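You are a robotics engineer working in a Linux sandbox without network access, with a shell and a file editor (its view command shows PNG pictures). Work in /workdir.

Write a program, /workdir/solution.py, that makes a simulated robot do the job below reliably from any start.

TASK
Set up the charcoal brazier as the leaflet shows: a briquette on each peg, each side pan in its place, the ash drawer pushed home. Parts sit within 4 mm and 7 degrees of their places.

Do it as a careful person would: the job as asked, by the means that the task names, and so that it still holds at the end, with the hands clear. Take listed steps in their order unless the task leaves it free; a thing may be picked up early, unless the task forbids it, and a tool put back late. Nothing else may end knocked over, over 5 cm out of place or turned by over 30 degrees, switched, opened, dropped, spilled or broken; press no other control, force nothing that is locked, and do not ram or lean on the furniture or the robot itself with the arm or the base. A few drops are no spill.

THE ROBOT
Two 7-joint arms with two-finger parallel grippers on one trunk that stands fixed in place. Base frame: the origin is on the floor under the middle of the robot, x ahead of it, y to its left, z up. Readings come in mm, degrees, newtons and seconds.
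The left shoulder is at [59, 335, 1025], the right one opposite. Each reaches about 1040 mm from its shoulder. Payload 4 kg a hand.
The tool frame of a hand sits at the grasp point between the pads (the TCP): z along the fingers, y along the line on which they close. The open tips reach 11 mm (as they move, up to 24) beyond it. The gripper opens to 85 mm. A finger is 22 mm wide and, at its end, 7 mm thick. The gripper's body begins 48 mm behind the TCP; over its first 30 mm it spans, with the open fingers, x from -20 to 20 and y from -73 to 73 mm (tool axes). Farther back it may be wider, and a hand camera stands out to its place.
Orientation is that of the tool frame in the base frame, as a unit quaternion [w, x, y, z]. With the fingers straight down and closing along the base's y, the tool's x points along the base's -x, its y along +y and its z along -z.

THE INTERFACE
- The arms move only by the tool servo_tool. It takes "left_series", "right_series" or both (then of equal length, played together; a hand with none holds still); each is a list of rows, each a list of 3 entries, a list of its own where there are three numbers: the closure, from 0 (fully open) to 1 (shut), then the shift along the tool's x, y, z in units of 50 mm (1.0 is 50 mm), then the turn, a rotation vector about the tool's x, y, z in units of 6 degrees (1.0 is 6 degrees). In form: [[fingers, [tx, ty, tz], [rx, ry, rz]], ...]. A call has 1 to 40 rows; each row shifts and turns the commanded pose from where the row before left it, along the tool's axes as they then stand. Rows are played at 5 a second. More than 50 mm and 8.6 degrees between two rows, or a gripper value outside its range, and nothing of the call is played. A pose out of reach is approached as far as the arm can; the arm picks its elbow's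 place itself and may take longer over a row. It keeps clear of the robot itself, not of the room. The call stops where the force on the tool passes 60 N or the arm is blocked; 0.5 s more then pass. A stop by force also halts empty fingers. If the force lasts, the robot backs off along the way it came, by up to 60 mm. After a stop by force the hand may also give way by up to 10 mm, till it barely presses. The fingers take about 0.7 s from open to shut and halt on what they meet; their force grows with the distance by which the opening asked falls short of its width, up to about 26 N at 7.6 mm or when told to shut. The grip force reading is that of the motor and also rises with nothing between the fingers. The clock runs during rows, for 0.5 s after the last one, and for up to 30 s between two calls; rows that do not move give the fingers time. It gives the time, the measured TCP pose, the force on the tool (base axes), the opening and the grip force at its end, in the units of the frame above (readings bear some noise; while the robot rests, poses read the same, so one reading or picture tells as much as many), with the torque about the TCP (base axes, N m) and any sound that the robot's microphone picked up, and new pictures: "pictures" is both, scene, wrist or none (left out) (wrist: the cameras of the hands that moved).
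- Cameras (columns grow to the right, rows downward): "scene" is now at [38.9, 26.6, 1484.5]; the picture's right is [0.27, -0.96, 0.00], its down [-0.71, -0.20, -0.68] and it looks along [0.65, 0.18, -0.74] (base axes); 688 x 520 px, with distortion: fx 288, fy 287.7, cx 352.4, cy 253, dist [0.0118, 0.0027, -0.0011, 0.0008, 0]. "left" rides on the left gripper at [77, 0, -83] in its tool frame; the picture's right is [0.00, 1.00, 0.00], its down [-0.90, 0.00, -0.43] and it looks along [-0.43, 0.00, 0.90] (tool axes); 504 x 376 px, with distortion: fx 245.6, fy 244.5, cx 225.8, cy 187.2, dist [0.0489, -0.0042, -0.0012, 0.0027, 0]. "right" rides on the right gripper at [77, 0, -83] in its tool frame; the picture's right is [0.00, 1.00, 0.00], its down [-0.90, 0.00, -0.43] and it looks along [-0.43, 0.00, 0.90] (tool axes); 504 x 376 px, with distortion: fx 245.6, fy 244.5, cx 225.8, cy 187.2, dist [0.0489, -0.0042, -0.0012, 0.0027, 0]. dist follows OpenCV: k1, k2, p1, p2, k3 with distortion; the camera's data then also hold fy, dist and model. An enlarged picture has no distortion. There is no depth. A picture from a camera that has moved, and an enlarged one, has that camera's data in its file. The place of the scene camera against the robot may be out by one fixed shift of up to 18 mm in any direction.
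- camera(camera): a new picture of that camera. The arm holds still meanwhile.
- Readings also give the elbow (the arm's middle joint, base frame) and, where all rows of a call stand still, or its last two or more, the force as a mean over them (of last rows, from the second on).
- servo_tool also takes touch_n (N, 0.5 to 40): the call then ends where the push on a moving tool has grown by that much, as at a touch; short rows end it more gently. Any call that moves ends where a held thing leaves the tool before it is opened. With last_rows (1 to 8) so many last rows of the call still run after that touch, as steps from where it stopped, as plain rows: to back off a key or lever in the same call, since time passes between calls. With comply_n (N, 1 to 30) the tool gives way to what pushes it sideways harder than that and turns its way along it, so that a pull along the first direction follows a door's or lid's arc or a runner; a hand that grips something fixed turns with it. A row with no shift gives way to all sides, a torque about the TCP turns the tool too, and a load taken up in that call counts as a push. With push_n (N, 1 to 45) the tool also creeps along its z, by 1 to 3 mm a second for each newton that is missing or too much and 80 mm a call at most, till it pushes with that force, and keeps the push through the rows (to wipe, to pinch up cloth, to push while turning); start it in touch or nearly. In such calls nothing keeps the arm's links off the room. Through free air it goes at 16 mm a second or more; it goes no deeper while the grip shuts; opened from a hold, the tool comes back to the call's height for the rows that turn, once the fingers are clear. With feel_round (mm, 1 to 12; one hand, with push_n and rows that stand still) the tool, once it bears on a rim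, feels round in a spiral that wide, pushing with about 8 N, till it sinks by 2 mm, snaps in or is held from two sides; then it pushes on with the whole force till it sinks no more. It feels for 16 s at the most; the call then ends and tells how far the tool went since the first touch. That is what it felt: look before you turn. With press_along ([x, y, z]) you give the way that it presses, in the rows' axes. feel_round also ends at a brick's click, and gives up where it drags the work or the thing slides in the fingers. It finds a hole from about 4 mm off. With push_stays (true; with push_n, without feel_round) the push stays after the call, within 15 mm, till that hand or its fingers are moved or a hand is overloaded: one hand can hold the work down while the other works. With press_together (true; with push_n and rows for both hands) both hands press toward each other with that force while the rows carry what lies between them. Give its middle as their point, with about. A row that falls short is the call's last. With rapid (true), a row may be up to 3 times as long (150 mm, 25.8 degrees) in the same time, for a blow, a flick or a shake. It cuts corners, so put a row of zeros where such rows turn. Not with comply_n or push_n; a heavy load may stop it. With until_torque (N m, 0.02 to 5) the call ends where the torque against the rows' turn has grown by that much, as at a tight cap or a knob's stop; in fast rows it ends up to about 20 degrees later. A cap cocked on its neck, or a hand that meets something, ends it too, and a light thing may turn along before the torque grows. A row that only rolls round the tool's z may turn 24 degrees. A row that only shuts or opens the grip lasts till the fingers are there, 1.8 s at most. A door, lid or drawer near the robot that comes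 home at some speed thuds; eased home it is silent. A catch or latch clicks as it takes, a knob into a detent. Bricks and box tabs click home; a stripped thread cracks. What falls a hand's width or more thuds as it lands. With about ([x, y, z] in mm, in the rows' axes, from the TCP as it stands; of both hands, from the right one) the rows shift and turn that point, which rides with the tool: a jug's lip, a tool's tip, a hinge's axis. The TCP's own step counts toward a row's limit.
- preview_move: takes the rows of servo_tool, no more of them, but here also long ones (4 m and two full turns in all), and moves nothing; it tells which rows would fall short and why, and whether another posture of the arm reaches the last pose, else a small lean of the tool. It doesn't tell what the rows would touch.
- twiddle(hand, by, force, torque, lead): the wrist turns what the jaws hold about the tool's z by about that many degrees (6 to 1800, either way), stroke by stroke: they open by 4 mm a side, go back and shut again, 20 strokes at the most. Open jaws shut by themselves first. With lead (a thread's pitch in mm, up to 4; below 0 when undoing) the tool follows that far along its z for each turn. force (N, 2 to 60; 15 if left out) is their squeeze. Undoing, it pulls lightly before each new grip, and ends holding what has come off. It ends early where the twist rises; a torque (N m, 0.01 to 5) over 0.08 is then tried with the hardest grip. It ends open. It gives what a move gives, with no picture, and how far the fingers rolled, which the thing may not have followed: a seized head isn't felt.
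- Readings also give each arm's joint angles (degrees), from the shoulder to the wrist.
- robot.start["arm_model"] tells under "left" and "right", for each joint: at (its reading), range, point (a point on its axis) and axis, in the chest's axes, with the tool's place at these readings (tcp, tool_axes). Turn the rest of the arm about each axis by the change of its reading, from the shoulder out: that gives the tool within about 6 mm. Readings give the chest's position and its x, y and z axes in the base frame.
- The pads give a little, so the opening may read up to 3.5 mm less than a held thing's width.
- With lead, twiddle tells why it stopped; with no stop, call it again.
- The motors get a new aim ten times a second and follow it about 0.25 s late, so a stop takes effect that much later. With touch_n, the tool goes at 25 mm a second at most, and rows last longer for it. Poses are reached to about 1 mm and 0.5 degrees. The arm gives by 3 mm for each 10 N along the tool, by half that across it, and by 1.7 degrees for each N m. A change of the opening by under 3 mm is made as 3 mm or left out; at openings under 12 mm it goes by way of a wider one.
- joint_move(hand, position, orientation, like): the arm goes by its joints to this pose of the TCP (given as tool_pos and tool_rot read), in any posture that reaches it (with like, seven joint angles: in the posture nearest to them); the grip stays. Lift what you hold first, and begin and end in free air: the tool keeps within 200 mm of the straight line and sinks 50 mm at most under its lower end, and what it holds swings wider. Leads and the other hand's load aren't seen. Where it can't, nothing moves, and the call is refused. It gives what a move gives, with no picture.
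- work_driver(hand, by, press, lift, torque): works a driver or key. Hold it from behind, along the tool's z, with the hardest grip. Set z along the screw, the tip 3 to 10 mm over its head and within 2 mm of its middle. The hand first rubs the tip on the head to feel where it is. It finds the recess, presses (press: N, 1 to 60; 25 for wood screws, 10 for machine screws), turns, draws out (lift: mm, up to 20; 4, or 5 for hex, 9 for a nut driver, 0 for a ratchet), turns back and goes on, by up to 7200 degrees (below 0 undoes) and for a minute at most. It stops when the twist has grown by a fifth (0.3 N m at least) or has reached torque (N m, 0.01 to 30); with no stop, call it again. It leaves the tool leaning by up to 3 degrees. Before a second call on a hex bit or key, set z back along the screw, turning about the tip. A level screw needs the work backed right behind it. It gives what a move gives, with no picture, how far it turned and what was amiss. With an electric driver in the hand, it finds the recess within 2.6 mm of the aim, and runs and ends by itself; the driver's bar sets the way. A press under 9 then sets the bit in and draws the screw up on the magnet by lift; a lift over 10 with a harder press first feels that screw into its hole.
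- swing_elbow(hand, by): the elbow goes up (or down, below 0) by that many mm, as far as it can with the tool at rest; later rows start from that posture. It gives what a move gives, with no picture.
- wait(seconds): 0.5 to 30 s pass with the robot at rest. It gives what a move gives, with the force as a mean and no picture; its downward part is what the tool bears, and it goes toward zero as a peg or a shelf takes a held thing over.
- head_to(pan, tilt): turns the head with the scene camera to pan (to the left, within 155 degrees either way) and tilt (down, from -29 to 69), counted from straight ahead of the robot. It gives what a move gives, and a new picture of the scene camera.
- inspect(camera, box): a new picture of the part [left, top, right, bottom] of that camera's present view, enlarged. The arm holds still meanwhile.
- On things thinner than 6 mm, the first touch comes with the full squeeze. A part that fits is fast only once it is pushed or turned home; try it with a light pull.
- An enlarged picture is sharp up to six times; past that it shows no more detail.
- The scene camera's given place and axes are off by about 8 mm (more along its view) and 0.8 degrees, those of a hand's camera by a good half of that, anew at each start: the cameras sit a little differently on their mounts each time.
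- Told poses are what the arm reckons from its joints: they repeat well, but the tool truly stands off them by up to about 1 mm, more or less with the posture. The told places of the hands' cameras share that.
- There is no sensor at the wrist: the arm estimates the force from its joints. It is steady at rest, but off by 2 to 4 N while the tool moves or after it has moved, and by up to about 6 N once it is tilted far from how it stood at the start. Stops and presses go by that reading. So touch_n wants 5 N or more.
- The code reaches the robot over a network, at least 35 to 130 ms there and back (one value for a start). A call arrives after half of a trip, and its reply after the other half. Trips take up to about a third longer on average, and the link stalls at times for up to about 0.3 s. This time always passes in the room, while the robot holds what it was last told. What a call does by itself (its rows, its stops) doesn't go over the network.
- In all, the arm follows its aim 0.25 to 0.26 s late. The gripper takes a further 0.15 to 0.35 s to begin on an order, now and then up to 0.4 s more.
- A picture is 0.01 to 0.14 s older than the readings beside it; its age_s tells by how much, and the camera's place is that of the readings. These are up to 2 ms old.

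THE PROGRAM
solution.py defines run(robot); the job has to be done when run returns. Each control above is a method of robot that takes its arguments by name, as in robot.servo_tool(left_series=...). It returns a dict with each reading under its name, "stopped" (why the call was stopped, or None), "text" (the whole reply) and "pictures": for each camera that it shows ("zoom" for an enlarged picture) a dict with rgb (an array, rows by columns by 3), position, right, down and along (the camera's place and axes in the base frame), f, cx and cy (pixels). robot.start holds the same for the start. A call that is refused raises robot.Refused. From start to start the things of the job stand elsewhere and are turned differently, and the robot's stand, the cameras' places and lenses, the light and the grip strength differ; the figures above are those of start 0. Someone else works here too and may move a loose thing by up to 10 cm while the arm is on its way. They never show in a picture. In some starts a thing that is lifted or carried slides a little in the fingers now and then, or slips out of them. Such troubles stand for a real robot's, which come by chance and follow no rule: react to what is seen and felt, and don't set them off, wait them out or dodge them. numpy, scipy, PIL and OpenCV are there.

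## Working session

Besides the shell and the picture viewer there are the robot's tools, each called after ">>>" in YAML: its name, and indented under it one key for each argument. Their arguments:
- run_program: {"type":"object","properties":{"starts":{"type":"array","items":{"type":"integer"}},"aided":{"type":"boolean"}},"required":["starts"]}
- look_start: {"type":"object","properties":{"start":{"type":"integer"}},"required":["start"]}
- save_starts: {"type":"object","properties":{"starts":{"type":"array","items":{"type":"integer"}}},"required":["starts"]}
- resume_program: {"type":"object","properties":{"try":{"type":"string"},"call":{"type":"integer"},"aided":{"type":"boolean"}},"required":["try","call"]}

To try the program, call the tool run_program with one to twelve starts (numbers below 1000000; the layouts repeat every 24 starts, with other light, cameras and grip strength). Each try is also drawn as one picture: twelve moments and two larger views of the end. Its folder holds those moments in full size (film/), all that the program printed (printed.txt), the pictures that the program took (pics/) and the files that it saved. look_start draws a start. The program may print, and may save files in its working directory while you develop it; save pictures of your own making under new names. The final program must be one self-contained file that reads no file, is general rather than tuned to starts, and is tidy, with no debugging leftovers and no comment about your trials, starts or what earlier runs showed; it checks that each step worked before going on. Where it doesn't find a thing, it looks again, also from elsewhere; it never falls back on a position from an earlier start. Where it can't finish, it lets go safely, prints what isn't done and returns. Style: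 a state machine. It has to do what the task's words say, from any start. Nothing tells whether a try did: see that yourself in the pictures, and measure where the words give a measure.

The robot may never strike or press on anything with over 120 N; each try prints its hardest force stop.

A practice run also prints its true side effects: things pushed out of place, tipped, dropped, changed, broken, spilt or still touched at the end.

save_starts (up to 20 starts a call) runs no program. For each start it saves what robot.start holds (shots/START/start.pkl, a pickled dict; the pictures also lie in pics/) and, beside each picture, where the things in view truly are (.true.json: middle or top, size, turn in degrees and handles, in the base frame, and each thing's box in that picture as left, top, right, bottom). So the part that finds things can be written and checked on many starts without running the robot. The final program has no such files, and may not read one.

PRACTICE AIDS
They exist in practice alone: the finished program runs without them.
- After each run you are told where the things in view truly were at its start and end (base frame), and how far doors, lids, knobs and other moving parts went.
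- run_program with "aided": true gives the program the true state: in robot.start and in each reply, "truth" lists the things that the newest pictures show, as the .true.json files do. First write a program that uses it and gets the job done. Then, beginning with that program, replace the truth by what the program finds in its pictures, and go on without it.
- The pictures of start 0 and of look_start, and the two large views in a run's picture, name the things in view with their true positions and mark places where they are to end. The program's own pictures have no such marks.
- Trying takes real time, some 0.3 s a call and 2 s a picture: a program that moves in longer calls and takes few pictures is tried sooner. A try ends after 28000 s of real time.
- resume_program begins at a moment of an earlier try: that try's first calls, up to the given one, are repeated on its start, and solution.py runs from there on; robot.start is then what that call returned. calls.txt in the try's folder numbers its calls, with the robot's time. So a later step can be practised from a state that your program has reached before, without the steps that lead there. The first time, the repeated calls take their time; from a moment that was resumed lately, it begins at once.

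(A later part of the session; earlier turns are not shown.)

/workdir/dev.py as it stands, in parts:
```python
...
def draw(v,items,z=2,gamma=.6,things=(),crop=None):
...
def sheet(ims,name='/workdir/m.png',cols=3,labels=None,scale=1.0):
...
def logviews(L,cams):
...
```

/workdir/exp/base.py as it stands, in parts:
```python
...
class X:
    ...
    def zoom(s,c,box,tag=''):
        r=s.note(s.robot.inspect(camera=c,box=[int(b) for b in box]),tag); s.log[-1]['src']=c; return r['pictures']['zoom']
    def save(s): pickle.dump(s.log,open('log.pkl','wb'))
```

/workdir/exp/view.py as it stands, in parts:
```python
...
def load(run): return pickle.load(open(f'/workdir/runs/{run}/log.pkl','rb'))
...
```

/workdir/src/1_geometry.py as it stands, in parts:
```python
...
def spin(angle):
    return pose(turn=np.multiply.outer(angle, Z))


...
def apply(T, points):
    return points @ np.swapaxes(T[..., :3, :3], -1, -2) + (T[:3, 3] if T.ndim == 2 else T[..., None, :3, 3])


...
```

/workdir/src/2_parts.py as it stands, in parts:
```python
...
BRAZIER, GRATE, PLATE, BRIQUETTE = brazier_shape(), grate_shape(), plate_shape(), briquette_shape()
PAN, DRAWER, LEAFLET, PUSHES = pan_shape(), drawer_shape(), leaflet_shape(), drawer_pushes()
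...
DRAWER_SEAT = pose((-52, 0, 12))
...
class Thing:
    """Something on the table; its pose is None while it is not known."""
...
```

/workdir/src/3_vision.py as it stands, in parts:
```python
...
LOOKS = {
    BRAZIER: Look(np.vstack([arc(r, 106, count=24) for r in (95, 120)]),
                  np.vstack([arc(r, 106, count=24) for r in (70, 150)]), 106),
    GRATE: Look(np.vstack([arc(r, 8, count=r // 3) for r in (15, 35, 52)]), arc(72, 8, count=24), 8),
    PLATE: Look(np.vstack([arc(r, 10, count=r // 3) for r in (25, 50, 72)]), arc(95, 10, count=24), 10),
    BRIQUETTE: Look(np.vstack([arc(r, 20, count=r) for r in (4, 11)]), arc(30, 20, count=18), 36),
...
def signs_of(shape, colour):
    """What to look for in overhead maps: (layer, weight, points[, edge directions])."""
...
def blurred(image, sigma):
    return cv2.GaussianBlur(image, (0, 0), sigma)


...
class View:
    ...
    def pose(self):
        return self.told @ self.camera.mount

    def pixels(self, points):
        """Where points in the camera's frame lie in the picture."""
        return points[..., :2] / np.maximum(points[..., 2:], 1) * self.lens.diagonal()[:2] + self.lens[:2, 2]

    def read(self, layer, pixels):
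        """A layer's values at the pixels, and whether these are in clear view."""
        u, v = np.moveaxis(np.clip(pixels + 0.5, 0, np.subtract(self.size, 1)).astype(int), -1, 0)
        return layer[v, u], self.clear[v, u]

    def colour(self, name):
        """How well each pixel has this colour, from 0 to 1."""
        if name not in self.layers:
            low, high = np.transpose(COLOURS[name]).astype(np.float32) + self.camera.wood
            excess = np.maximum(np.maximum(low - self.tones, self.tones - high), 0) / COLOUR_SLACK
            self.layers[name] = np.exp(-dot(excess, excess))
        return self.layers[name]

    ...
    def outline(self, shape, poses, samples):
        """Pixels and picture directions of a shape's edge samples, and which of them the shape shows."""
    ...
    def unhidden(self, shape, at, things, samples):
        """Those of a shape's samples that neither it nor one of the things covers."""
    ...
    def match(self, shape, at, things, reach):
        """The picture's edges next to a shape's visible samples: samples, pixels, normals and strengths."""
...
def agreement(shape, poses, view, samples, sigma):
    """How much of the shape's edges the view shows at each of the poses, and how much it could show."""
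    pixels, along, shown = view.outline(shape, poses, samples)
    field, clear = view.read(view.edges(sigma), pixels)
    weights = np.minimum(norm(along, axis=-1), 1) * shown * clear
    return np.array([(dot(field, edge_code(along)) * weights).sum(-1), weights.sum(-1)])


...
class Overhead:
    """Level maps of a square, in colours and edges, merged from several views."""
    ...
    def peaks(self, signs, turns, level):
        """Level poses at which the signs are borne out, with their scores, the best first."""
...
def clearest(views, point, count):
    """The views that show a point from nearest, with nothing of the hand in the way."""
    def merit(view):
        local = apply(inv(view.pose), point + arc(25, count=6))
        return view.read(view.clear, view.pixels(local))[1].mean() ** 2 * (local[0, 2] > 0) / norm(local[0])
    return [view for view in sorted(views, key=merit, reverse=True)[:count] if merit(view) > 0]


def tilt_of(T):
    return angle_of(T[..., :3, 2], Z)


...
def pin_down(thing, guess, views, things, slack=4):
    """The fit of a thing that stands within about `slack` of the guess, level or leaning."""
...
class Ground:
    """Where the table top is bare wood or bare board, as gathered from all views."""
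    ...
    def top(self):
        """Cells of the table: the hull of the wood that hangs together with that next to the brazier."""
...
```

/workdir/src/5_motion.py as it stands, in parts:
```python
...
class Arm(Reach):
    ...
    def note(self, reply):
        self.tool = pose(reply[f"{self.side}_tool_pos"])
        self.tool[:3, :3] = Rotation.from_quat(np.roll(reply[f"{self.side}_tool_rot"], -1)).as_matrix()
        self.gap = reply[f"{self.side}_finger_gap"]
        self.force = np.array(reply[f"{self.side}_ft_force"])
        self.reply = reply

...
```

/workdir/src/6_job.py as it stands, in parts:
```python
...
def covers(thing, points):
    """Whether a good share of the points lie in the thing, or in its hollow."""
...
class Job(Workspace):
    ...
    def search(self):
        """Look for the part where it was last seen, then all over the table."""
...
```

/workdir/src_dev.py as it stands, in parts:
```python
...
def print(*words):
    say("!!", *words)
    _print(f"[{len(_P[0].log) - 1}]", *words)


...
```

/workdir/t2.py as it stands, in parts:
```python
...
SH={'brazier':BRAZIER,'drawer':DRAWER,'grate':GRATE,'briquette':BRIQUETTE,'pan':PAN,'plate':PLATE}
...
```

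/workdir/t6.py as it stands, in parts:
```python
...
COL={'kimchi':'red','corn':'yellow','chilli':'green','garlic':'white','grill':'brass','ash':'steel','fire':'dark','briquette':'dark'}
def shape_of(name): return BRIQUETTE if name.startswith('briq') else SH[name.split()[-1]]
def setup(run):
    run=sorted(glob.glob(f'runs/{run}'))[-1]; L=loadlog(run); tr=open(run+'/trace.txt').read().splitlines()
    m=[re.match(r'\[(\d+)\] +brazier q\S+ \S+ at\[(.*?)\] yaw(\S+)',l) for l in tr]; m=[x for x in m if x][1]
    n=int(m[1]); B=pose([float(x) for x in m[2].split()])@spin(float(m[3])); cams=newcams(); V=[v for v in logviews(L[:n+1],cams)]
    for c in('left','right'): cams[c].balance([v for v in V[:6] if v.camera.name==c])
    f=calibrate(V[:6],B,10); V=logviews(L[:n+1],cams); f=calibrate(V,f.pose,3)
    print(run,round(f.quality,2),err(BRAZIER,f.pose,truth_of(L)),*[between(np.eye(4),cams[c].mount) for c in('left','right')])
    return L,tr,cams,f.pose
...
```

View /workdir/m.png

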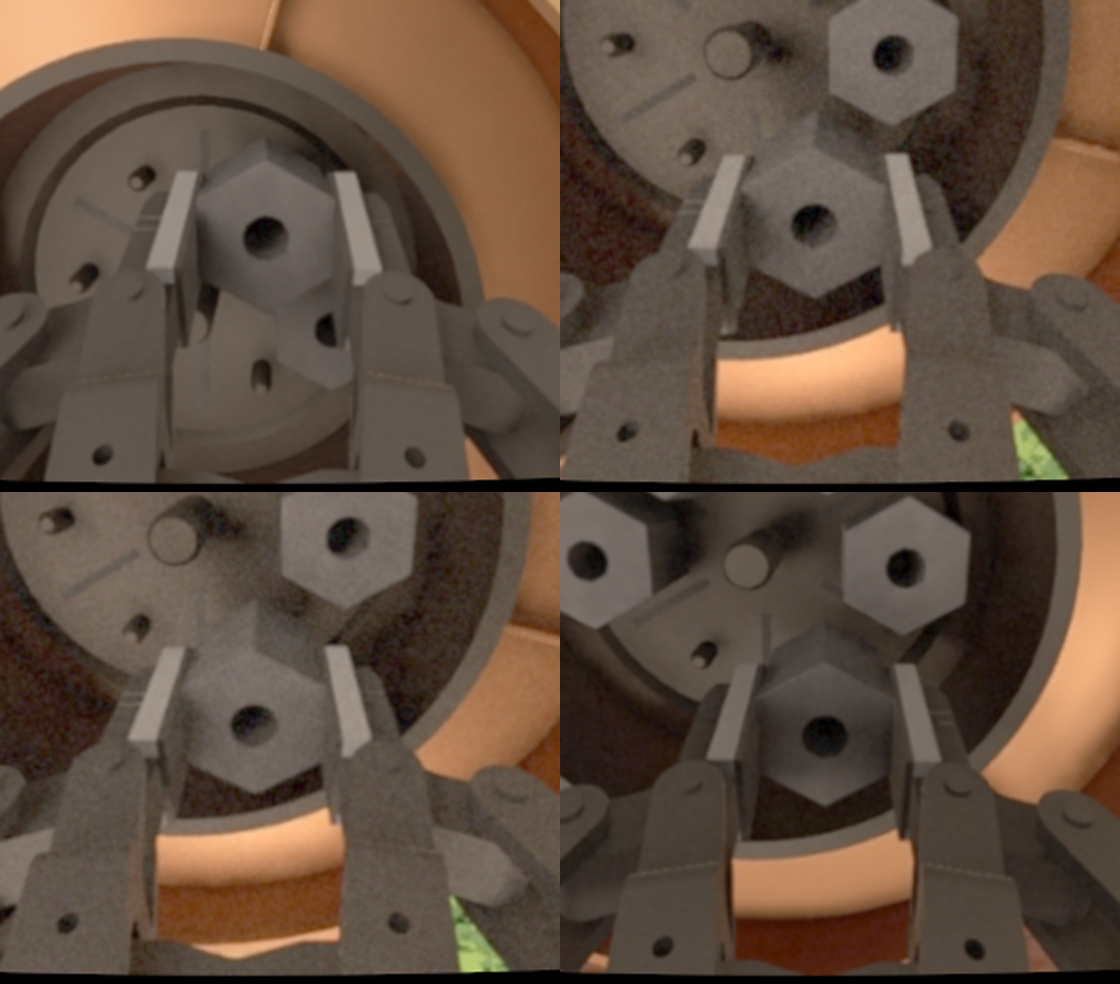

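```bash
cd /workdir && grep -v "^\[[0-9]*\] [a-z_]*$" runs/010_start5/trace.txt | cut -c1-150 | awk 'NR<16 || /briquette 4|slipped/' | head -40; grep -h "gap" runs/010_start3/trace.txt | tail -2; grep -h -B4 "slipped" runs/010_start[15]/trace.txt | cut -c1-100; ls runs runs/003*/pics runs/004*/pics 2>/dev/null | head -60
```

```text
[23]    brazier q0.63 seen0.55 at[ 668.9 -371.7  740. ] yaw0.0 tilt0.0
[52]    find leaflet 0.77 q0.64 seen0.46 at[ 873.3 -519.1  740.5] yaw-39.9 tilt0.0
[52]    find leaflet 0.71 q0.27 seen0.53 at[ 836.3 -560.1  741.1] yaw-37.9 tilt0.0
[52]    find ash drawer 1.16 q0.56 seen0.32 at[941.3 -11.2 746.2] yaw45.0 tilt3.2
[52]    find grill plate 1.06 q0.74 seen0.54 at[1048.5 -155.3  749. ] yaw-0.8 tilt0.0
[52]    find garlic pan 0.84 q0.47 seen0.96 at[ 597.2 -649.5  737.9] yaw130.1 tilt6.3
[52]    find chilli pan 0.87 q0.62 seen0.93 at[ 432.2 -484.3  746.8] yaw136.3 tilt0.0
[52]    find corn pan 0.98 q0.60 seen0.87 at[ 489.2 -538.9  747. ] yaw136.2 tilt0.0
[52]    find kimchi pan 0.79 q0.64 seen0.79 at[ 375.1 -428.6  746.2] yaw136.1 tilt3.9
[52]    find briquette 6 0.91 q0.73 seen1.00 at[ 275.  -610.   746.5] yaw14.9 tilt23.4
[52]    find briquette 5 0.9 q0.81 seen1.00 at[ 319.1 -661.9  743.5] yaw1.2 tilt17.1
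[52]    find briquette 4 0.89 q0.75 seen1.00 at[ 450.2 -748.1  746.6] yaw18.2 tilt0.0
[52]    find briquette 3 0.89 q0.80 seen1.00 at[ 547.9 -807.3  739.3] yaw13.1 tilt0.0
[52]    find briquette 2 0.88 q0.80 seen1.06 at[ 277.  -503.7  746.6] yaw13.9 tilt0.0
[52]    find briquette 1 0.87 q0.76 seen1.00 at[ 355.8 -589.6  747. ] yaw2.7 tilt0.0
[169]    examine briquette 4 q0.74 seen1.00 at[ 450.3 -748.6  748.6] yaw17.1 tilt2.1
[169]    miss briquette 4 [ 255.6 -318.4  -56.1] -29.8 2.1
[181] !! briquette 4: it slipped out of the fingers
[188]    find briquette 4 0.89 q0.65 seen1.00 at[ 841.4 -991.9  744.3] yaw29.6 tilt24.6
[194]    examine briquette 4 q0.56 seen1.00 at[  830.3 -1016.9   762.4] yaw38.9 tilt85.9
[194]    miss briquette 4 [614.4 -17.3 -59. ] -8.0 85.9
[194] !! briquette 4: no way to take it
[287]    examine briquette 4 q0.61 seen1.00 at[  831.1 -1017.5   761.5] yaw30.9 tilt85.5
[287]    miss briquette 4 [-354.6  576.7  -59.8] -16.0 85.5
[287] !! briquette 4: no way to take it
[293]    examine briquette 4 q0.52 seen1.00 at[  847.5 -1006.6   754.8] yaw13.4 tilt31.4
[293]    miss briquette 4 [-353.9  570.2  -52.5] 26.5 31.4
[293] !! briquette 4: no way to take it
[299]    examine briquette 4 q0.65 seen0.77 at[  847.2 -1005.9   755.3] yaw13.9 tilt31.2
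[299]    miss briquette 4 [-353.3  569.8  -52. ] 27.0 31.2
[299] !! briquette 4: no way to take it
[305]    examine briquette 4 q0.52 seen1.00 at[  846.8 -1006.6   755.2] yaw13.3 tilt31.7
[305]    miss briquette 4 [-353.4  570.1  -52.2] 26.4 31.7
[305] !! briquette 4: no way to take it
[311]    examine briquette 4 q0.66 seen0.87 at[  820.  -1012.8   780.9] yaw93.2 tilt89.4
[311]    miss briquette 4 [-343.2  574.8  -41.6] -13.7 89.4
[311] !! briquette 4: no way to take it
[317]    examine briquette 4 q0.49 seen1.00 at[  818.  -1012.5   781.4] yaw-132.2 tilt92.1
[317]    miss briquette 4 [-341.7  575.2  -41.9] 0.9 87.9
[317] !! briquette 4: no way to take it
[590]    gap 19.6 33.7
[620]    gap 3.3 29.1
[195]    gap 31.9 34.4
[196] carry
[198] !! servo_tool stopped in row 5 (left hand): the held thing left the tool; the commanded pose i
[198] dropped
[199] !! briquette 5: it slipped out of the fingers
--
[413]    gap 42.5 34.7
[414] carry
[416] !! servo_tool stopped in row 6 (left hand): the held thing left the tool; the commanded pose i
[416] dropped
[417] !! garlic pan: it slipped out of the fingers
--
[177]    gap 32.0 38.7
[178] carry
[180] !! servo_tool stopped in row 10 (right hand): the held thing left the tool; the commanded pose
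[180] dropped
[181] !! briquette 4: it slipped out of the fingers
runs:
003_start2
004_start5
005_start11
006_start11
007_start11
008_start0
008_start5
009_start0
009_start13
010_start1
010_start2
010_start3
010_start5

runs/003_start2/pics:
000_left.json
000_left.png
000_right.json
000_right.png
000_scene.json
000_scene.png

runs/004_start5/pics:
000_left.json
000_left.png
000_right.json
000_right.png
000_scene.json
000_scene.png
001_zoom.json
001_zoom.png
002_zoom.json
002_zoom.png
003_zoom.json
003_zoom.png
004_zoom.json
004_zoom.png
005_zoom.json
005_zoom.png
006_zoom.json
006_zoom.png
```

```bash
cd /workdir && cat > /tmp/v.py <<'EOF'
import sys; sys.path.insert(0,'/workdir')
from t6 import *
L,tr,cams,B=setup('010_start5'); V={v.call:v for v in logviews(L,cams)}
ks=[k for k in V if 181<=k<=194]; print(ks)
sheet([draw(V[k],[],1,.7) for k in ks],cols=2,labels=ks)
vs=[V[k] for k in ks[:2]]
O=Overhead(vs,np.array([500,-680,760.]),400,3)
for s,T in O.peaks(signs_of(BRIQUETTE,'dark'),[0],746)[:10]: print(round(s,2),T[:3,3])
print([ (t['name'],t['centre'],t['tilt']) for t in L[ks[0]][2]['truth'] if 'briq' in t['name'] or 'pan' in t['name']])
print(L[180][2]['right_tool_pos'])
EOF
python3 /tmp/v.py
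```

```text
runs/010_start5 0.66 d[ 1.7 -1.   2.3] yaw-0.0 tilt0/0 [ 2.39 -7.56  1.49  0.13  0.05 -0.25] [ 2.95  1.19 -4.12  0.02  0.81  0.03]
[185, 188, 191, 194]
0.91 [ 548. -809.  746.]
0.88 [ 518. -656.  746.]
0.88 [ 311. -671.  746.]
0.86 [ 263. -617.  746.]
0.75 [  377. -1067.   746.]
0.74 [ 413. -953.  746.]
0.72 [  884. -1064.   746.]
0.68 [ 455. -488.  746.]
0.68 [ 656. -422.  746.]
0.67 [  845. -1001.   746.]
[('charcoal briquette', [695.0, -342.0, 822.0], 0), ('charcoal briquette', [267.0, -615.0, 764.0], 26), ('charcoal briquette', [707.0, -380.0, 822.0], 0), ('charcoal briquette', [313.0, -665.0, 763.0], 19), ('charcoal briquette', [514.0, -653.0, 766.0], 0), ('charcoal briquette', [546.0, -806.0, 758.0], 0), ('corn side pan', [487.0, -537.0, 766.0], 0), ('kimchi side pan', [375.0, -429.0, 766.0], 0), ('garlic side pan', [590.0, -643.0, 764.0], 10), ('chilli side pan', [431.0, -483.0, 766.0], 0), ('pan board', [426.0, -554.0, 744.0], 0)]
[537.9, -618.1, 837.1]
```

View /workdir/m.png

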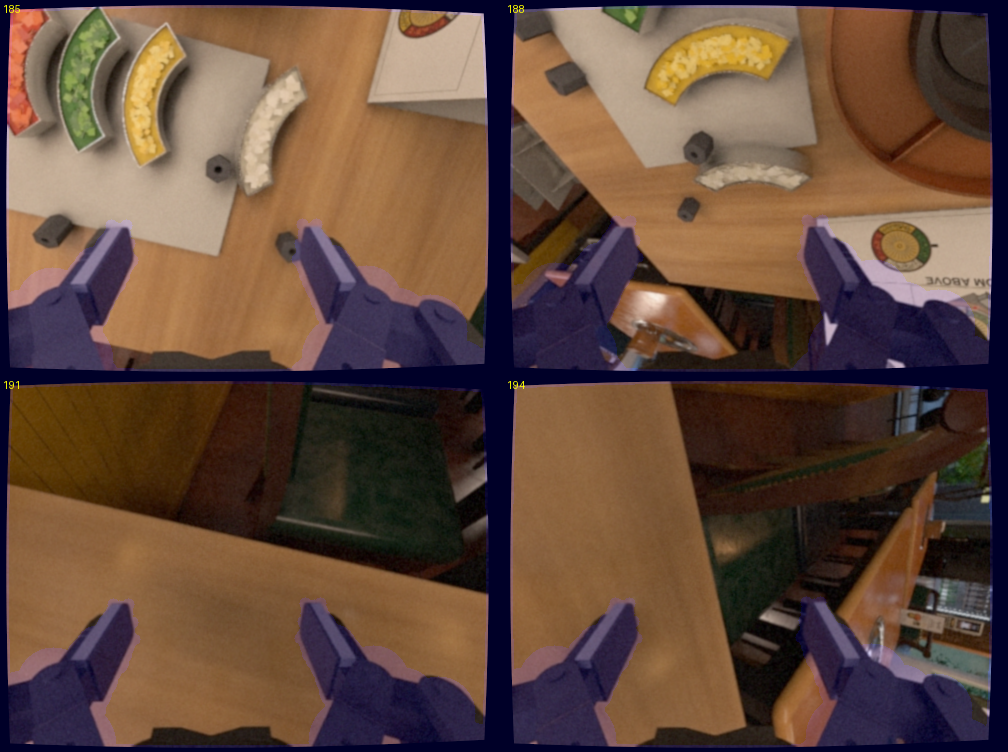

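```bash
cd /workdir && cat > /tmp/v.py <<'EOF'
import sys; sys.path.insert(0,'/workdir')
from t6 import *
L,tr,cams,B=setup('010_start5'); V={v.call:v for v in logviews(L,cams)}
vs=[V[185],V[188]]
for c in ([538,-618,760.],[540,-620,760.]):
  O=Overhead(vs,np.array(c),400,3)
  print([(round(s,2),T[:2,3].round()) for s,T in O.peaks(signs_of(BRIQUETTE,'dark'),[0],746)[:8]])
t=Thing('b',BRIQUETTE,colour='dark')
for p in ([518,-656,746],[548,-809,746],[845,-1001,746]):
    f=pin_down(t,pose(p),clearest(vs,np.array(p)+18*Z,3),[]); print(f.pose[:3,3],f.quality,f.seen,tilt_of(f.pose))
print([l for l in tr if 'find garlic' in l or 'neigh' in l])
g=Thing('g',PAN); g.pose=pose([597.2,-649.5,737.9])@spin(130.1)
print(covers(g,apply(pose([518,-656,746]),LOOKS[BRIQUETTE].core)))
G=Ground(B[:3,3]); G.note([v for k,v in V.items() if k<53]); top=G.top()
im=np.dstack([np.clip(G.votes[...,0],0,1)*255,top*120,np.clip(G.votes[...,1],0,1)*255]).astype('uint8')
for p in ([518,-656],[845,-1001]): cv2.circle(im,tuple(int(x) for x in (p-G.grid.corner)/5),3,(255,255,255))
sheet([cv2.resize(im,None,fx=2,fy=2)],cols=1)
EOF
python3 /tmp/v.py
```

```text
runs/010_start5 0.66 d[ 1.7 -1.   2.3] yaw-0.0 tilt0/0 [ 2.39 -7.56  1.49  0.13  0.05 -0.25] [ 2.95  1.19 -4.12  0.02  0.81  0.03]
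[(np.float64(0.92), array([ 547., -810.])), (np.float64(0.89), array([  844., -1005.])), (np.float64(0.89), array([ 517., -654.])), (np.float64(0.88), array([ 310., -672.])), (np.float64(0.86), array([ 265., -615.])), (np.float64(0.74), array([  184., -1002.])), (np.float64(0.73), array([ 415., -954.])), (np.float64(0.69), array([ 655., -420.]))]
[(np.float64(0.91), array([ 546., -809.])), (np.float64(0.89), array([  843., -1004.])), (np.float64(0.89), array([ 519., -656.])), (np.float64(0.87), array([ 309., -671.])), (np.float64(0.86), array([ 264., -617.])), (np.float64(0.74), array([ 414., -953.])), (np.float64(0.73), array([  186., -1004.])), (np.float64(0.69), array([ 456., -488.]))]
[ 516.11 -653.26  749.17] 0.7527374691832718 1.0 1.583724888455595
[ 547.01 -806.82  740.95] 0.7532057900442574 0.8819444444444444 1.3606912857609226e-05
[ 841.02 -997.66  742.1 ] 0.73679451679537 1.0 24.979758569308032
['[52]    find garlic pan 0.84 q0.47 seen0.96 at[ 597.2 -649.5  737.9] yaw130.1 tilt6.3']
False
```

View /workdir/m.png

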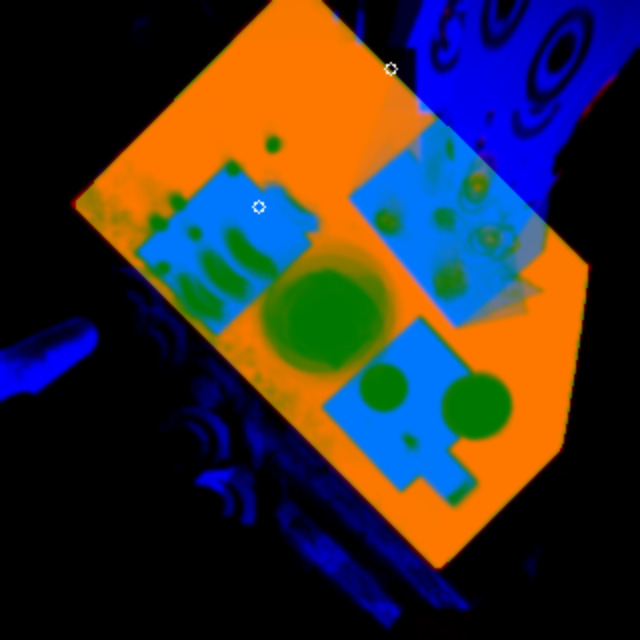

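```bash
cd /workdir && nproc && cat > t9.py <<'EOF'
"""true vs false fits under different quality measures"""
from t6 import *
from multiprocessing import Pool
def agree(shape,T,views,things,sig):
    tot=0
    for v in views:
        px,_,sh=v.outline(shape,T,slice(None)); k=np.flatnonzero(sh); k=v.unhidden(shape,T,things,k[::len(k)//700+1])
        tot=tot+agreement(shape,T,v,k,sig)
    return tot[0]/(tot[1]+8)
def col(t,T,views):
    inside=LOOKS[t.shape].core
    val,cl=np.concatenate([v.read(v.colour(t.colour),v.pixels(apply(inv(v.pose)@T,inside))) for v in views],-1)
    return (val*cl).sum()/(cl.sum()+1)
def one(run):
    out=[]; rng=np.random.default_rng(0)
    L,tr,cams,B=setup(run); V=logviews(L,cams); br=Thing('b',BRAZIER); br.pose=B
    for l in tr:
        m=re.match(r'\[(\d+)\] +examine (.*) q(\S+) \S+ at\[(.*?)\] yaw(\S+) tilt(\S+)',l)
        if m:
            n=int(m[1]); vs=[v for v in V if v.call<=n][-2:]; t=Thing(m[2],shape_of(m[2]),colour=COL[m[2].split()[0]])
            g=pose([float(x) for x in m[4].split()])@spin(float(m[5]))
            for off in (0,1):
                a=rng.uniform(0,6.28); G=pose(off*np.array([np.cos(a),np.sin(a),0])*rng.uniform(25,60))@g
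                f=pin_down(t,G,vs,[br]); c=apply(f.pose,t.shape.centre)
                d=min([norm(c-x['centre']) for x in L[n][2]['truth'] if SH.get(x['name'].split()[-1]) is t.shape]+[99])
                out.append((m[2].split()[-1] if t.shape is not BRIQUETTE else 'briq',g[2,3]>752+5*(t.shape is not DRAWER),d<7,f.quality,agree(t.shape,f.pose,vs,[br],0.6),col(t,f.pose,vs),f.seen))
    return out
if __name__=='__main__':
    R=sum(Pool(2).map(one,sys.argv[1:]),[]); pickle.dump(R,open('/tmp/t9.pkl','wb'))
    for k in sorted({r[:3] for r in R}):
        A=np.array([r[3:] for r in R if r[:3]==k]); print(k[0],'seated' if k[1] else 'loose','TRUE' if k[2] else 'false',len(A),*[f'{n} {np.percentile(A[:,i],[0,50,100])}' for i,n in enumerate(('q','agree','col'))])
EOF
time python3 t9.py 010_start1 010_start2 010_start3 010_start5
```

```text
2
runs/010_start1 0.74 d[-0.1  0.6  2.2] yaw-0.0 tilt0/0 [ 1.27 -4.63  1.44  0.26  0.36 -0.13] [ 1.03 -1.98  5.26 -0.   -0.13  0.15]
runs/010_start5 0.66 d[ 1.7 -1.   2.3] yaw-0.0 tilt0/0 [ 2.39 -7.56  1.49  0.13  0.05 -0.25] [ 2.95  1.19 -4.12  0.02  0.81  0.03]
briq loose false 33 q [0.15 0.31 0.65] agree [-0.1   0.16  0.4 ] col [0.   0.16 0.97]
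briq loose TRUE 33 q [0.36 0.82 0.9 ] agree [0.22 0.82 0.87] col [0.88 0.94 0.97]
briq seated false 37 q [0.32 0.46 0.69] agree [-0.03  0.18  0.36] col [0.   0.53 0.97]
briq seated TRUE 25 q [0.55 0.82 0.9 ] agree [0.62 0.76 0.87] col [0.82 0.95 0.97]
drawer loose false 5 q [0.19 0.28 0.42] agree [-0.03  0.16  0.49] col [0.18 0.83 0.95]
drawer loose TRUE 5 q [0.59 0.62 0.75] agree [0.68 0.72 0.74] col [0.46 0.8  0.98]
drawer seated false 4 q [0.25 0.29 0.3 ] agree [-0.1   0.07  0.26] col [0.   0.01 0.05]
drawer seated TRUE 4 q [0.33 0.39 0.43] agree [0.11 0.23 0.44] col [0.   0.   0.04]
grate loose false 2 q [0.27 0.31 0.34] agree [0.24 0.27 0.3 ] col [0.97 0.98 0.99]
grate loose TRUE 6 q [0.32 0.69 0.8 ] agree [0.23 0.6  0.67] col [0.98 0.98 0.99]
grate seated false 4 q [0.28 0.35 0.4 ] agree [-0.    0.01  0.02] col [0.62 0.67 0.76]
grate seated TRUE 4 q [0.75 0.77 0.86] agree [0.57 0.62 0.71] col [0.97 0.97 0.98]
pan loose false 13 q [0.17 0.33 0.44] agree [0.09 0.25 0.5 ] col [0.   0.23 0.9 ]
pan loose TRUE 15 q [0.59 0.72 0.8 ] agree [0.54 0.8  0.83] col [0.   0.93 0.98]
pan seated false 12 q [0.25 0.41 0.67] agree [0.15 0.25 0.58] col [0.   0.38 0.8 ]
pan seated TRUE 12 q [0.66 0.77 0.84] agree [0.78 0.84 0.87] col [0.88 0.97 0.99]
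plate loose false 3 q [0.16 0.19 0.31] agree [-0.17 -0.05  0.46] col [0.46 0.49 0.91]
plate loose TRUE 3 q [0.86 0.91 0.93] agree [0.88 0.89 0.9 ] col [0.89 0.89 0.92]
plate seated false 3 q [0.32 0.33 0.35] agree [-0.06 -0.04 -0.03] col [0.58 0.63 0.77]
plate seated TRUE 3 q [0.91 0.92 0.94] agree [0.89 0.9  0.92] col [0.89 0.92 0.94]
real	1m44.335s
user	3m15.374s
sys	0m8.304s
```

```bash
cd /workdir && for s in 1 2 3; do grep -v "^\[[0-9]*\] [a-z_]*$" runs/010_start$s/trace.txt | cut -c1-170 | awk '/examine ash/{p=1} p' | grep -v "base\|slid?\|in hand"; done; cat > /tmp/v.py <<'EOF'
import sys; sys.path.insert(0,'/workdir')
from t6 import *
ims=[];lab=[]
for run in ('010_start1','010_start2','010_start3'):
    L,tr,cams,B=setup(run); V=logviews(L,cams); br=Thing('b',BRAZIER); br.pose=B
    ims+=[draw(v,[(DRAWER,B@DRAWER_SEAT)],1,.7,[br]) for v in V[-2:]]; lab+=[run]*2
sheet(ims,cols=2,labels=lab)
EOF
python3 /tmp/v.py
```

```text
[500]    examine ash drawer q0.60 seen0.42 at[ 37.7 857.  747.2] yaw131.2 tilt0.8
[500]    miss ash drawer [-359.7 -146.7   -4.9] 177.3 0.8
[500]    move left tilt19 w16 at[-84.  -0.  11.] c0.3 off2
[505]    near q0.66 seen0.29 at[ 38.2 857.  746.9] yaw131.2 tilt0.6 [-0.4 -0.3 -0.3 -0.  -0.2 -0. ]
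[507]    gap 16.1 35.0
[514]    lowered 3.9 True [0.3 1.  3.6] 16.1
[515] !! ash drawer: it caught on the way in
[520]    lowered 2.0 False [-0.1  1.1 -1.2] 16.1
[529]    examine ash drawer q0.53 seen0.01 at[387.7 697.  754.6] yaw-50.1 tilt4.8
[529]    miss ash drawer [-1.7 -7.2  2.4] -4.1 4.8
[534]    pushed 1.3 0 4.7 None [-6.4  6.2  0.8]
[542]    examine ash drawer q0.49 seen0.01 at[392.6 700.  752.5] yaw-46.0 tilt0.5
[542]    miss ash drawer [ 0.  -0.1  0.3] 0.0 0.5
[544] !! The brazier is set up.
[544] !! calls 545 cpu 81
[441]    examine ash drawer q0.74 seen0.54 at[115.4 730.3 747.2] yaw-45.3 tilt0.0
[441]    miss ash drawer [-77.1 330.7  -5.9] -89.0 0.0
[441]    move left tilt40 w6 at[-66.  30.  21.] c6.1 off2
[446]    near q0.70 seen0.32 at[116.1 731.1 747.4] yaw-45.7 tilt0.1 [-0.1  1.   0.1  0.   0.1 -0.4]
[448]    gap 7.3 43.9
[456]    lowered 1.7 False [ 1.8  1.  -1.3] 7.3
[465]    examine ash drawer q0.63 seen0.23 at[324.7 471.6 749.4] yaw44.4 tilt3.1
[465]    miss ash drawer [-105.9   -0.8   -3.7] 0.7 3.1
[471]    pushed 104.9 0.0 4.3 None [-8.8 -7.5  1.8]
[479]    examine ash drawer q0.55 seen0.01 at[399.5 544.6 754.2] yaw43.7 tilt0.0
[479]    miss ash drawer [-0.3  0.1  1.2] -0.1 0.0
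[481] !! The brazier is set up.
[481] !! calls 482 cpu 71
[611]    examine ash drawer q0.63 seen0.52 at[593.6 499.  747.6] yaw-90.1 tilt0.0
[611]    miss ash drawer [388.3  56.1  -5.9] 179.8 0.0
[611]    move left tilt0 w2 at[-30.  41.  10.] c3.6 off2
[616]    near q0.63 seen0.24 at[592.6 499.6 747.7] yaw-89.9 tilt0.1 [-0.5 -1.   0.  -0.  -0.1  0.2]
[620]    gap 3.3 29.1
[627]    lowered 88.9 True [-0.9 -2.6 -0.8] 3.3
[628] !! ash drawer: it caught on the way in
[632]    lowered 88.8 True [ 0.3 -1.5 -0.3] 3.3
[633] !! ash drawer: it caught on the way in
[636]    lowered 2.8 False [-0.5 -2.  -2.8] 2.9
[645]    examine ash drawer q0.65 seen0.23 at[651.   31.1 751. ] yaw89.6 tilt4.0
[645]    miss ash drawer [-80.9   0.4  -2.7] -0.5 4.0
[653]    pushed 79.8 0.0 5.2 None [-1.7 -6.9  0.3]
[661]    examine ash drawer q0.58 seen0.02 at[649.9 110.3 753.7] yaw90.5 tilt1.2
[661]    miss ash drawer [-0.4  0.6  0.1] 0.3 1.2
[663] !! The brazier is set up.
[663] !! calls 664 cpu 91
runs/010_start1 0.74 d[-0.1  0.6  2.2] yaw-0.0 tilt0/0 [ 1.27 -4.63  1.44  0.26  0.36 -0.13] [ 1.03 -1.98  5.26 -0.   -0.13  0.15]
runs/010_start2 0.75 d[ 0.4 -1.3  3.1] yaw-0.2 tilt0/0 [ 0.8   2.36 -3.28  0.03 -0.24 -0.35] [-0.18 -4.31 -8.34 -0.28  0.25 -0.14]
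runs/010_start3 0.71 d[ 0.6 -0.1  3.6] yaw0.1 tilt0/0 [ 5.42  5.53  0.32  0.08 -0.31  0.19] [ 1.34  0.75 -2.08 -0.25  0.27 -0.59]
```

View /workdir/m.png

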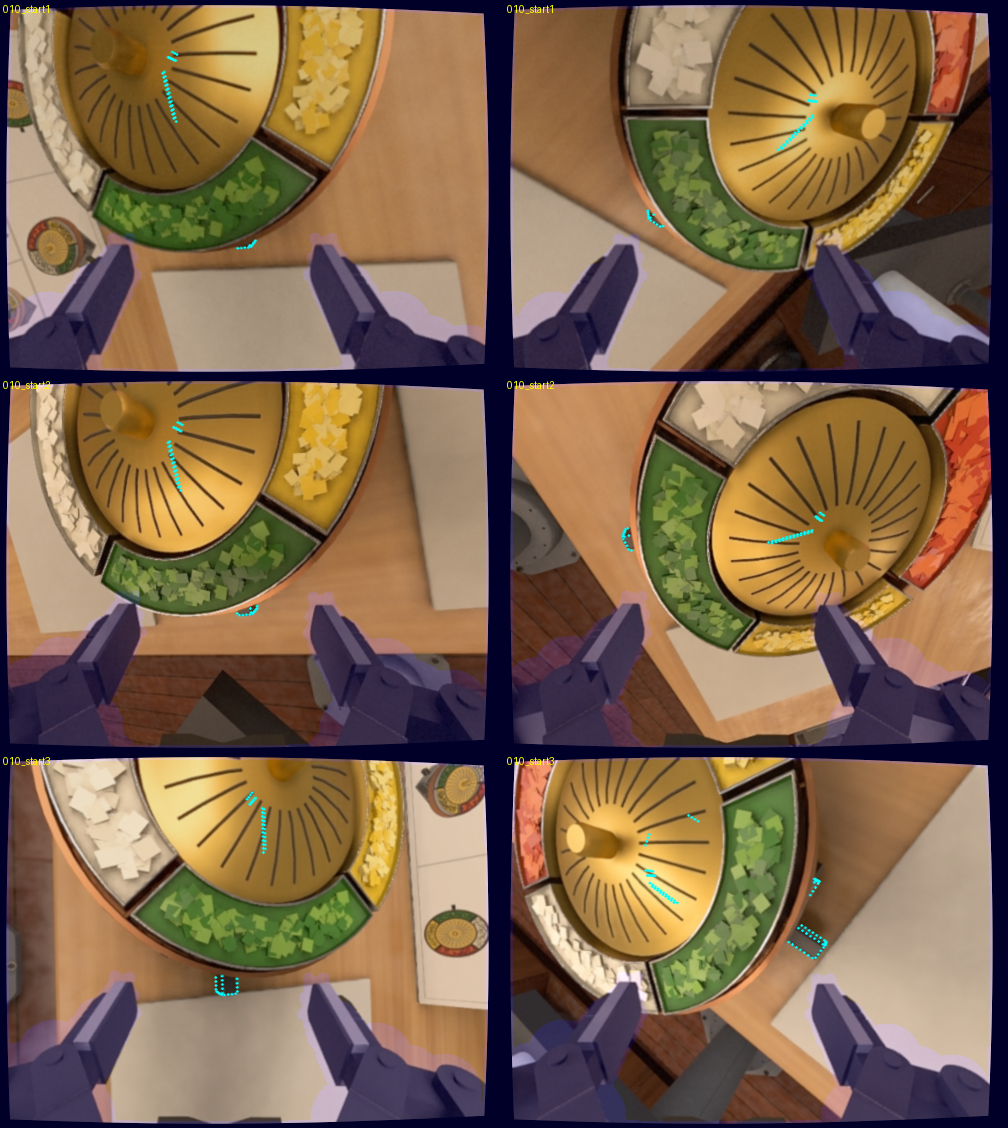

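```bash
cd /workdir && python3 -c "
import pickle,numpy as np
R=pickle.load(open('/tmp/t9.pkl','rb'))
for k in sorted({(r[0],r[2]) for r in R}):
    A=np.array([np.sqrt(r[3]*max(r[4],0)) for r in R if (r[0],r[2])==k]); A.sort(); print(k,(A[:5] if k[1] else A[-5:]).round(2))
from PIL import Image
import glob
f=sorted(glob.glob('runs/004_start5/pics/*zoom.png')); print([Image.open(x).size for x in f])
o=Image.new('RGB',(1200,600))
for i,x in enumerate(f): o.paste(Image.open(x).resize((400,300)),(i%3*400,i//3*300))
o.save('m.png')
"; ls runs/010_start2 runs/010_start2/film
```

```text
('briq', np.False_) [0.41 0.41 0.42 0.44 0.44]
('briq', np.True_) [0.28 0.49 0.6  0.67 0.67]
('drawer', np.False_) [0.22 0.23 0.28 0.44 0.45]
('drawer', np.True_) [0.2  0.24 0.34 0.44 0.65]
('grate', np.False_) [0.03 0.08 0.09 0.29 0.29]
('grate', np.True_) [0.29 0.32 0.65 0.66 0.66]
('pan', np.False_) [0.38 0.38 0.47 0.59 0.61]
('pan', np.True_) [0.56 0.67 0.67 0.67 0.71]
('plate', np.False_) [0.   0.   0.   0.   0.38]
('plate', np.True_) [0.87 0.9  0.9  0.91 0.91]
[(688, 516), (688, 516), (688, 516), (688, 516), (688, 516), (688, 516)]
runs/010_start2:
calls.txt
film
film.png
log.pkl
pics
printed.txt
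solution.py
trace.txt

runs/010_start2/film:
00_0s.png
01_34s.png
02_66s.png
03_131s.png
04_167s.png
05_210s.png
06_266s.png
07_331s.png
08_416s.png
09_577s.png
10_717s.png
11_869s.png
```

View /workdir/m.png

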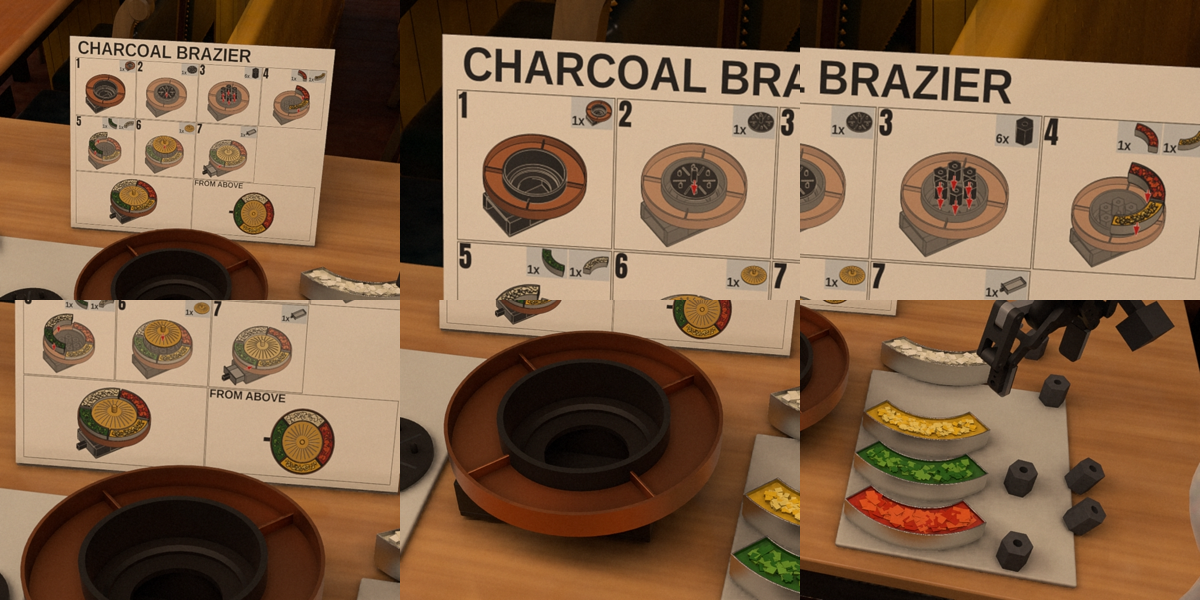

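```bash
cd /workdir && python3 -c "
from PIL import Image
a=Image.open('runs/004_start5/pics/002_zoom.png').crop((400,225,620,420)).resize((660,585),Image.LANCZOS)
b=Image.open('runs/004_start5/pics/003_zoom.png').crop((155,240,375,435)).resize((660,585),Image.LANCZOS)
o=Image.new('RGB',(1320,585)); o.paste(a,(0,0)); o.paste(b,(660,0)); o.point(lambda v:255*(v/255)**.6).save('m.png')
"; python3 -c "
import json;d=json.load(open('/workdir/shots/2/pics/000_scene.true.json'));print([k for k in d]);print([t for t in d['things'] if 'grate' in t['name'] or 'brazier' in t['name']])"
```

```text
['time_s', 'things']
[{'name': 'charcoal brazier', 'centre': [437.0, 582.0, 794.0], 'size': [263.0, 263.0, 108.0], 'yaw': 44.0, 'tilt': 0, 'foot_top_z': [740.0, 848.0], 'box': [337, 138, 437, 232]}, {'name': 'fire grate', 'centre': [289.0, 736.0, 770.0], 'size': [120.0, 120.0, 44.0], 'yaw': -45.0, 'tilt': 0, 'foot_top_z': [748.0, 792.0], 'box': [316, 172, 333, 199]}]
```

View /workdir/m.png

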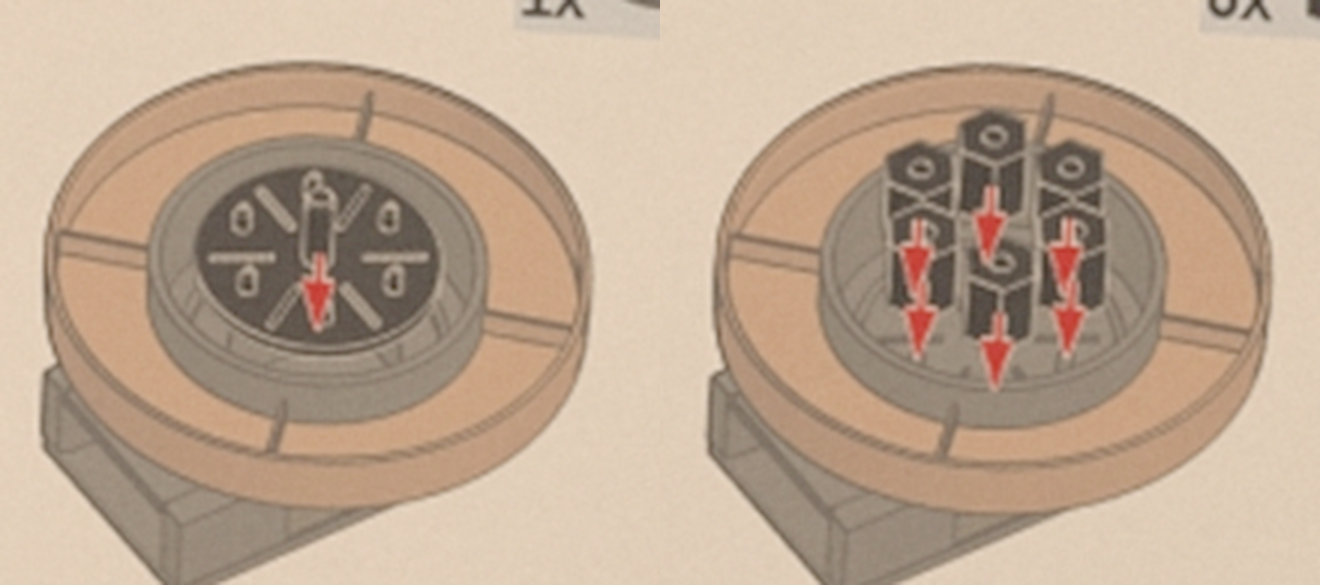

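```bash
cd /workdir && python3 -c "
from PIL import Image
import numpy as np,cv2
a=Image.open('runs/004_start5/pics/004_zoom.png').crop((445,175,605,315)).resize((800,700),Image.LANCZOS)
a.point(lambda v:255*(v/255)**.7).save('m.png')
"
```

```text
(no output)
```

View /workdir/m.png

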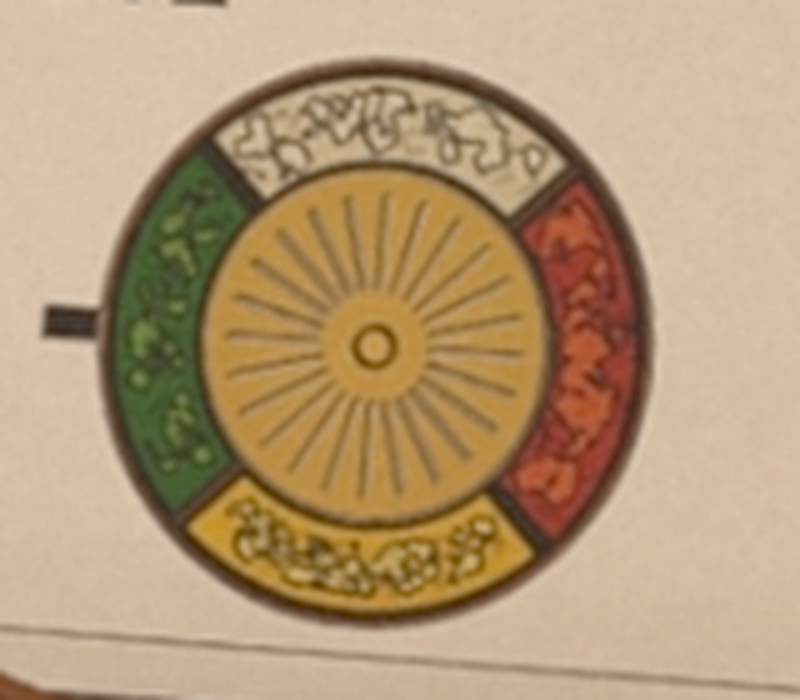

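```bash
cd /workdir && cat > /tmp/v.py <<'EOF'
import sys; sys.path.insert(0,'/workdir')
from t6 import *
ims=[]
for run in ('010_start1','010_start2','010_start3','010_start5'):
    L,tr,cams,B=setup(run); V=logviews(L,cams)
    ns=[int(re.match(r'\[(\d+)\]',l)[1]) for l in tr if 'examine briq' in l and re.search(r' 80[3-6]\.',l)]
    vs=[v for v in V if v.call<=ns[3]][-2:]
    for v in vs[:1]:
        t=blurred(v.tones,1.5)-v.camera.wood
        ims+=[draw(v,[],1,.5)]+[np.dstack([np.clip((t[...,k]-lo)/(hi-lo),0,1)*255]*3).astype('uint8') for k,lo,hi in((1,-.5,-.1),(2,-.7,-.3))]
sheet([i[20:300,60:440] for i in ims],cols=3)
EOF
python3 /tmp/v.py
```

```text
runs/010_start1 0.74 d[-0.1  0.6  2.2] yaw-0.0 tilt0/0 [ 1.27 -4.63  1.44  0.26  0.36 -0.13] [ 1.03 -1.98  5.26 -0.   -0.13  0.15]
runs/010_start2 0.75 d[ 0.4 -1.3  3.1] yaw-0.2 tilt0/0 [ 0.8   2.36 -3.28  0.03 -0.24 -0.35] [-0.18 -4.31 -8.34 -0.28  0.25 -0.14]
runs/010_start3 0.71 d[ 0.6 -0.1  3.6] yaw0.1 tilt0/0 [ 5.42  5.53  0.32  0.08 -0.31  0.19] [ 1.34  0.75 -2.08 -0.25  0.27 -0.59]
runs/010_start5 0.66 d[ 1.7 -1.   2.3] yaw-0.0 tilt0/0 [ 2.39 -7.56  1.49  0.13  0.05 -0.25] [ 2.95  1.19 -4.12  0.02  0.81  0.03]
```

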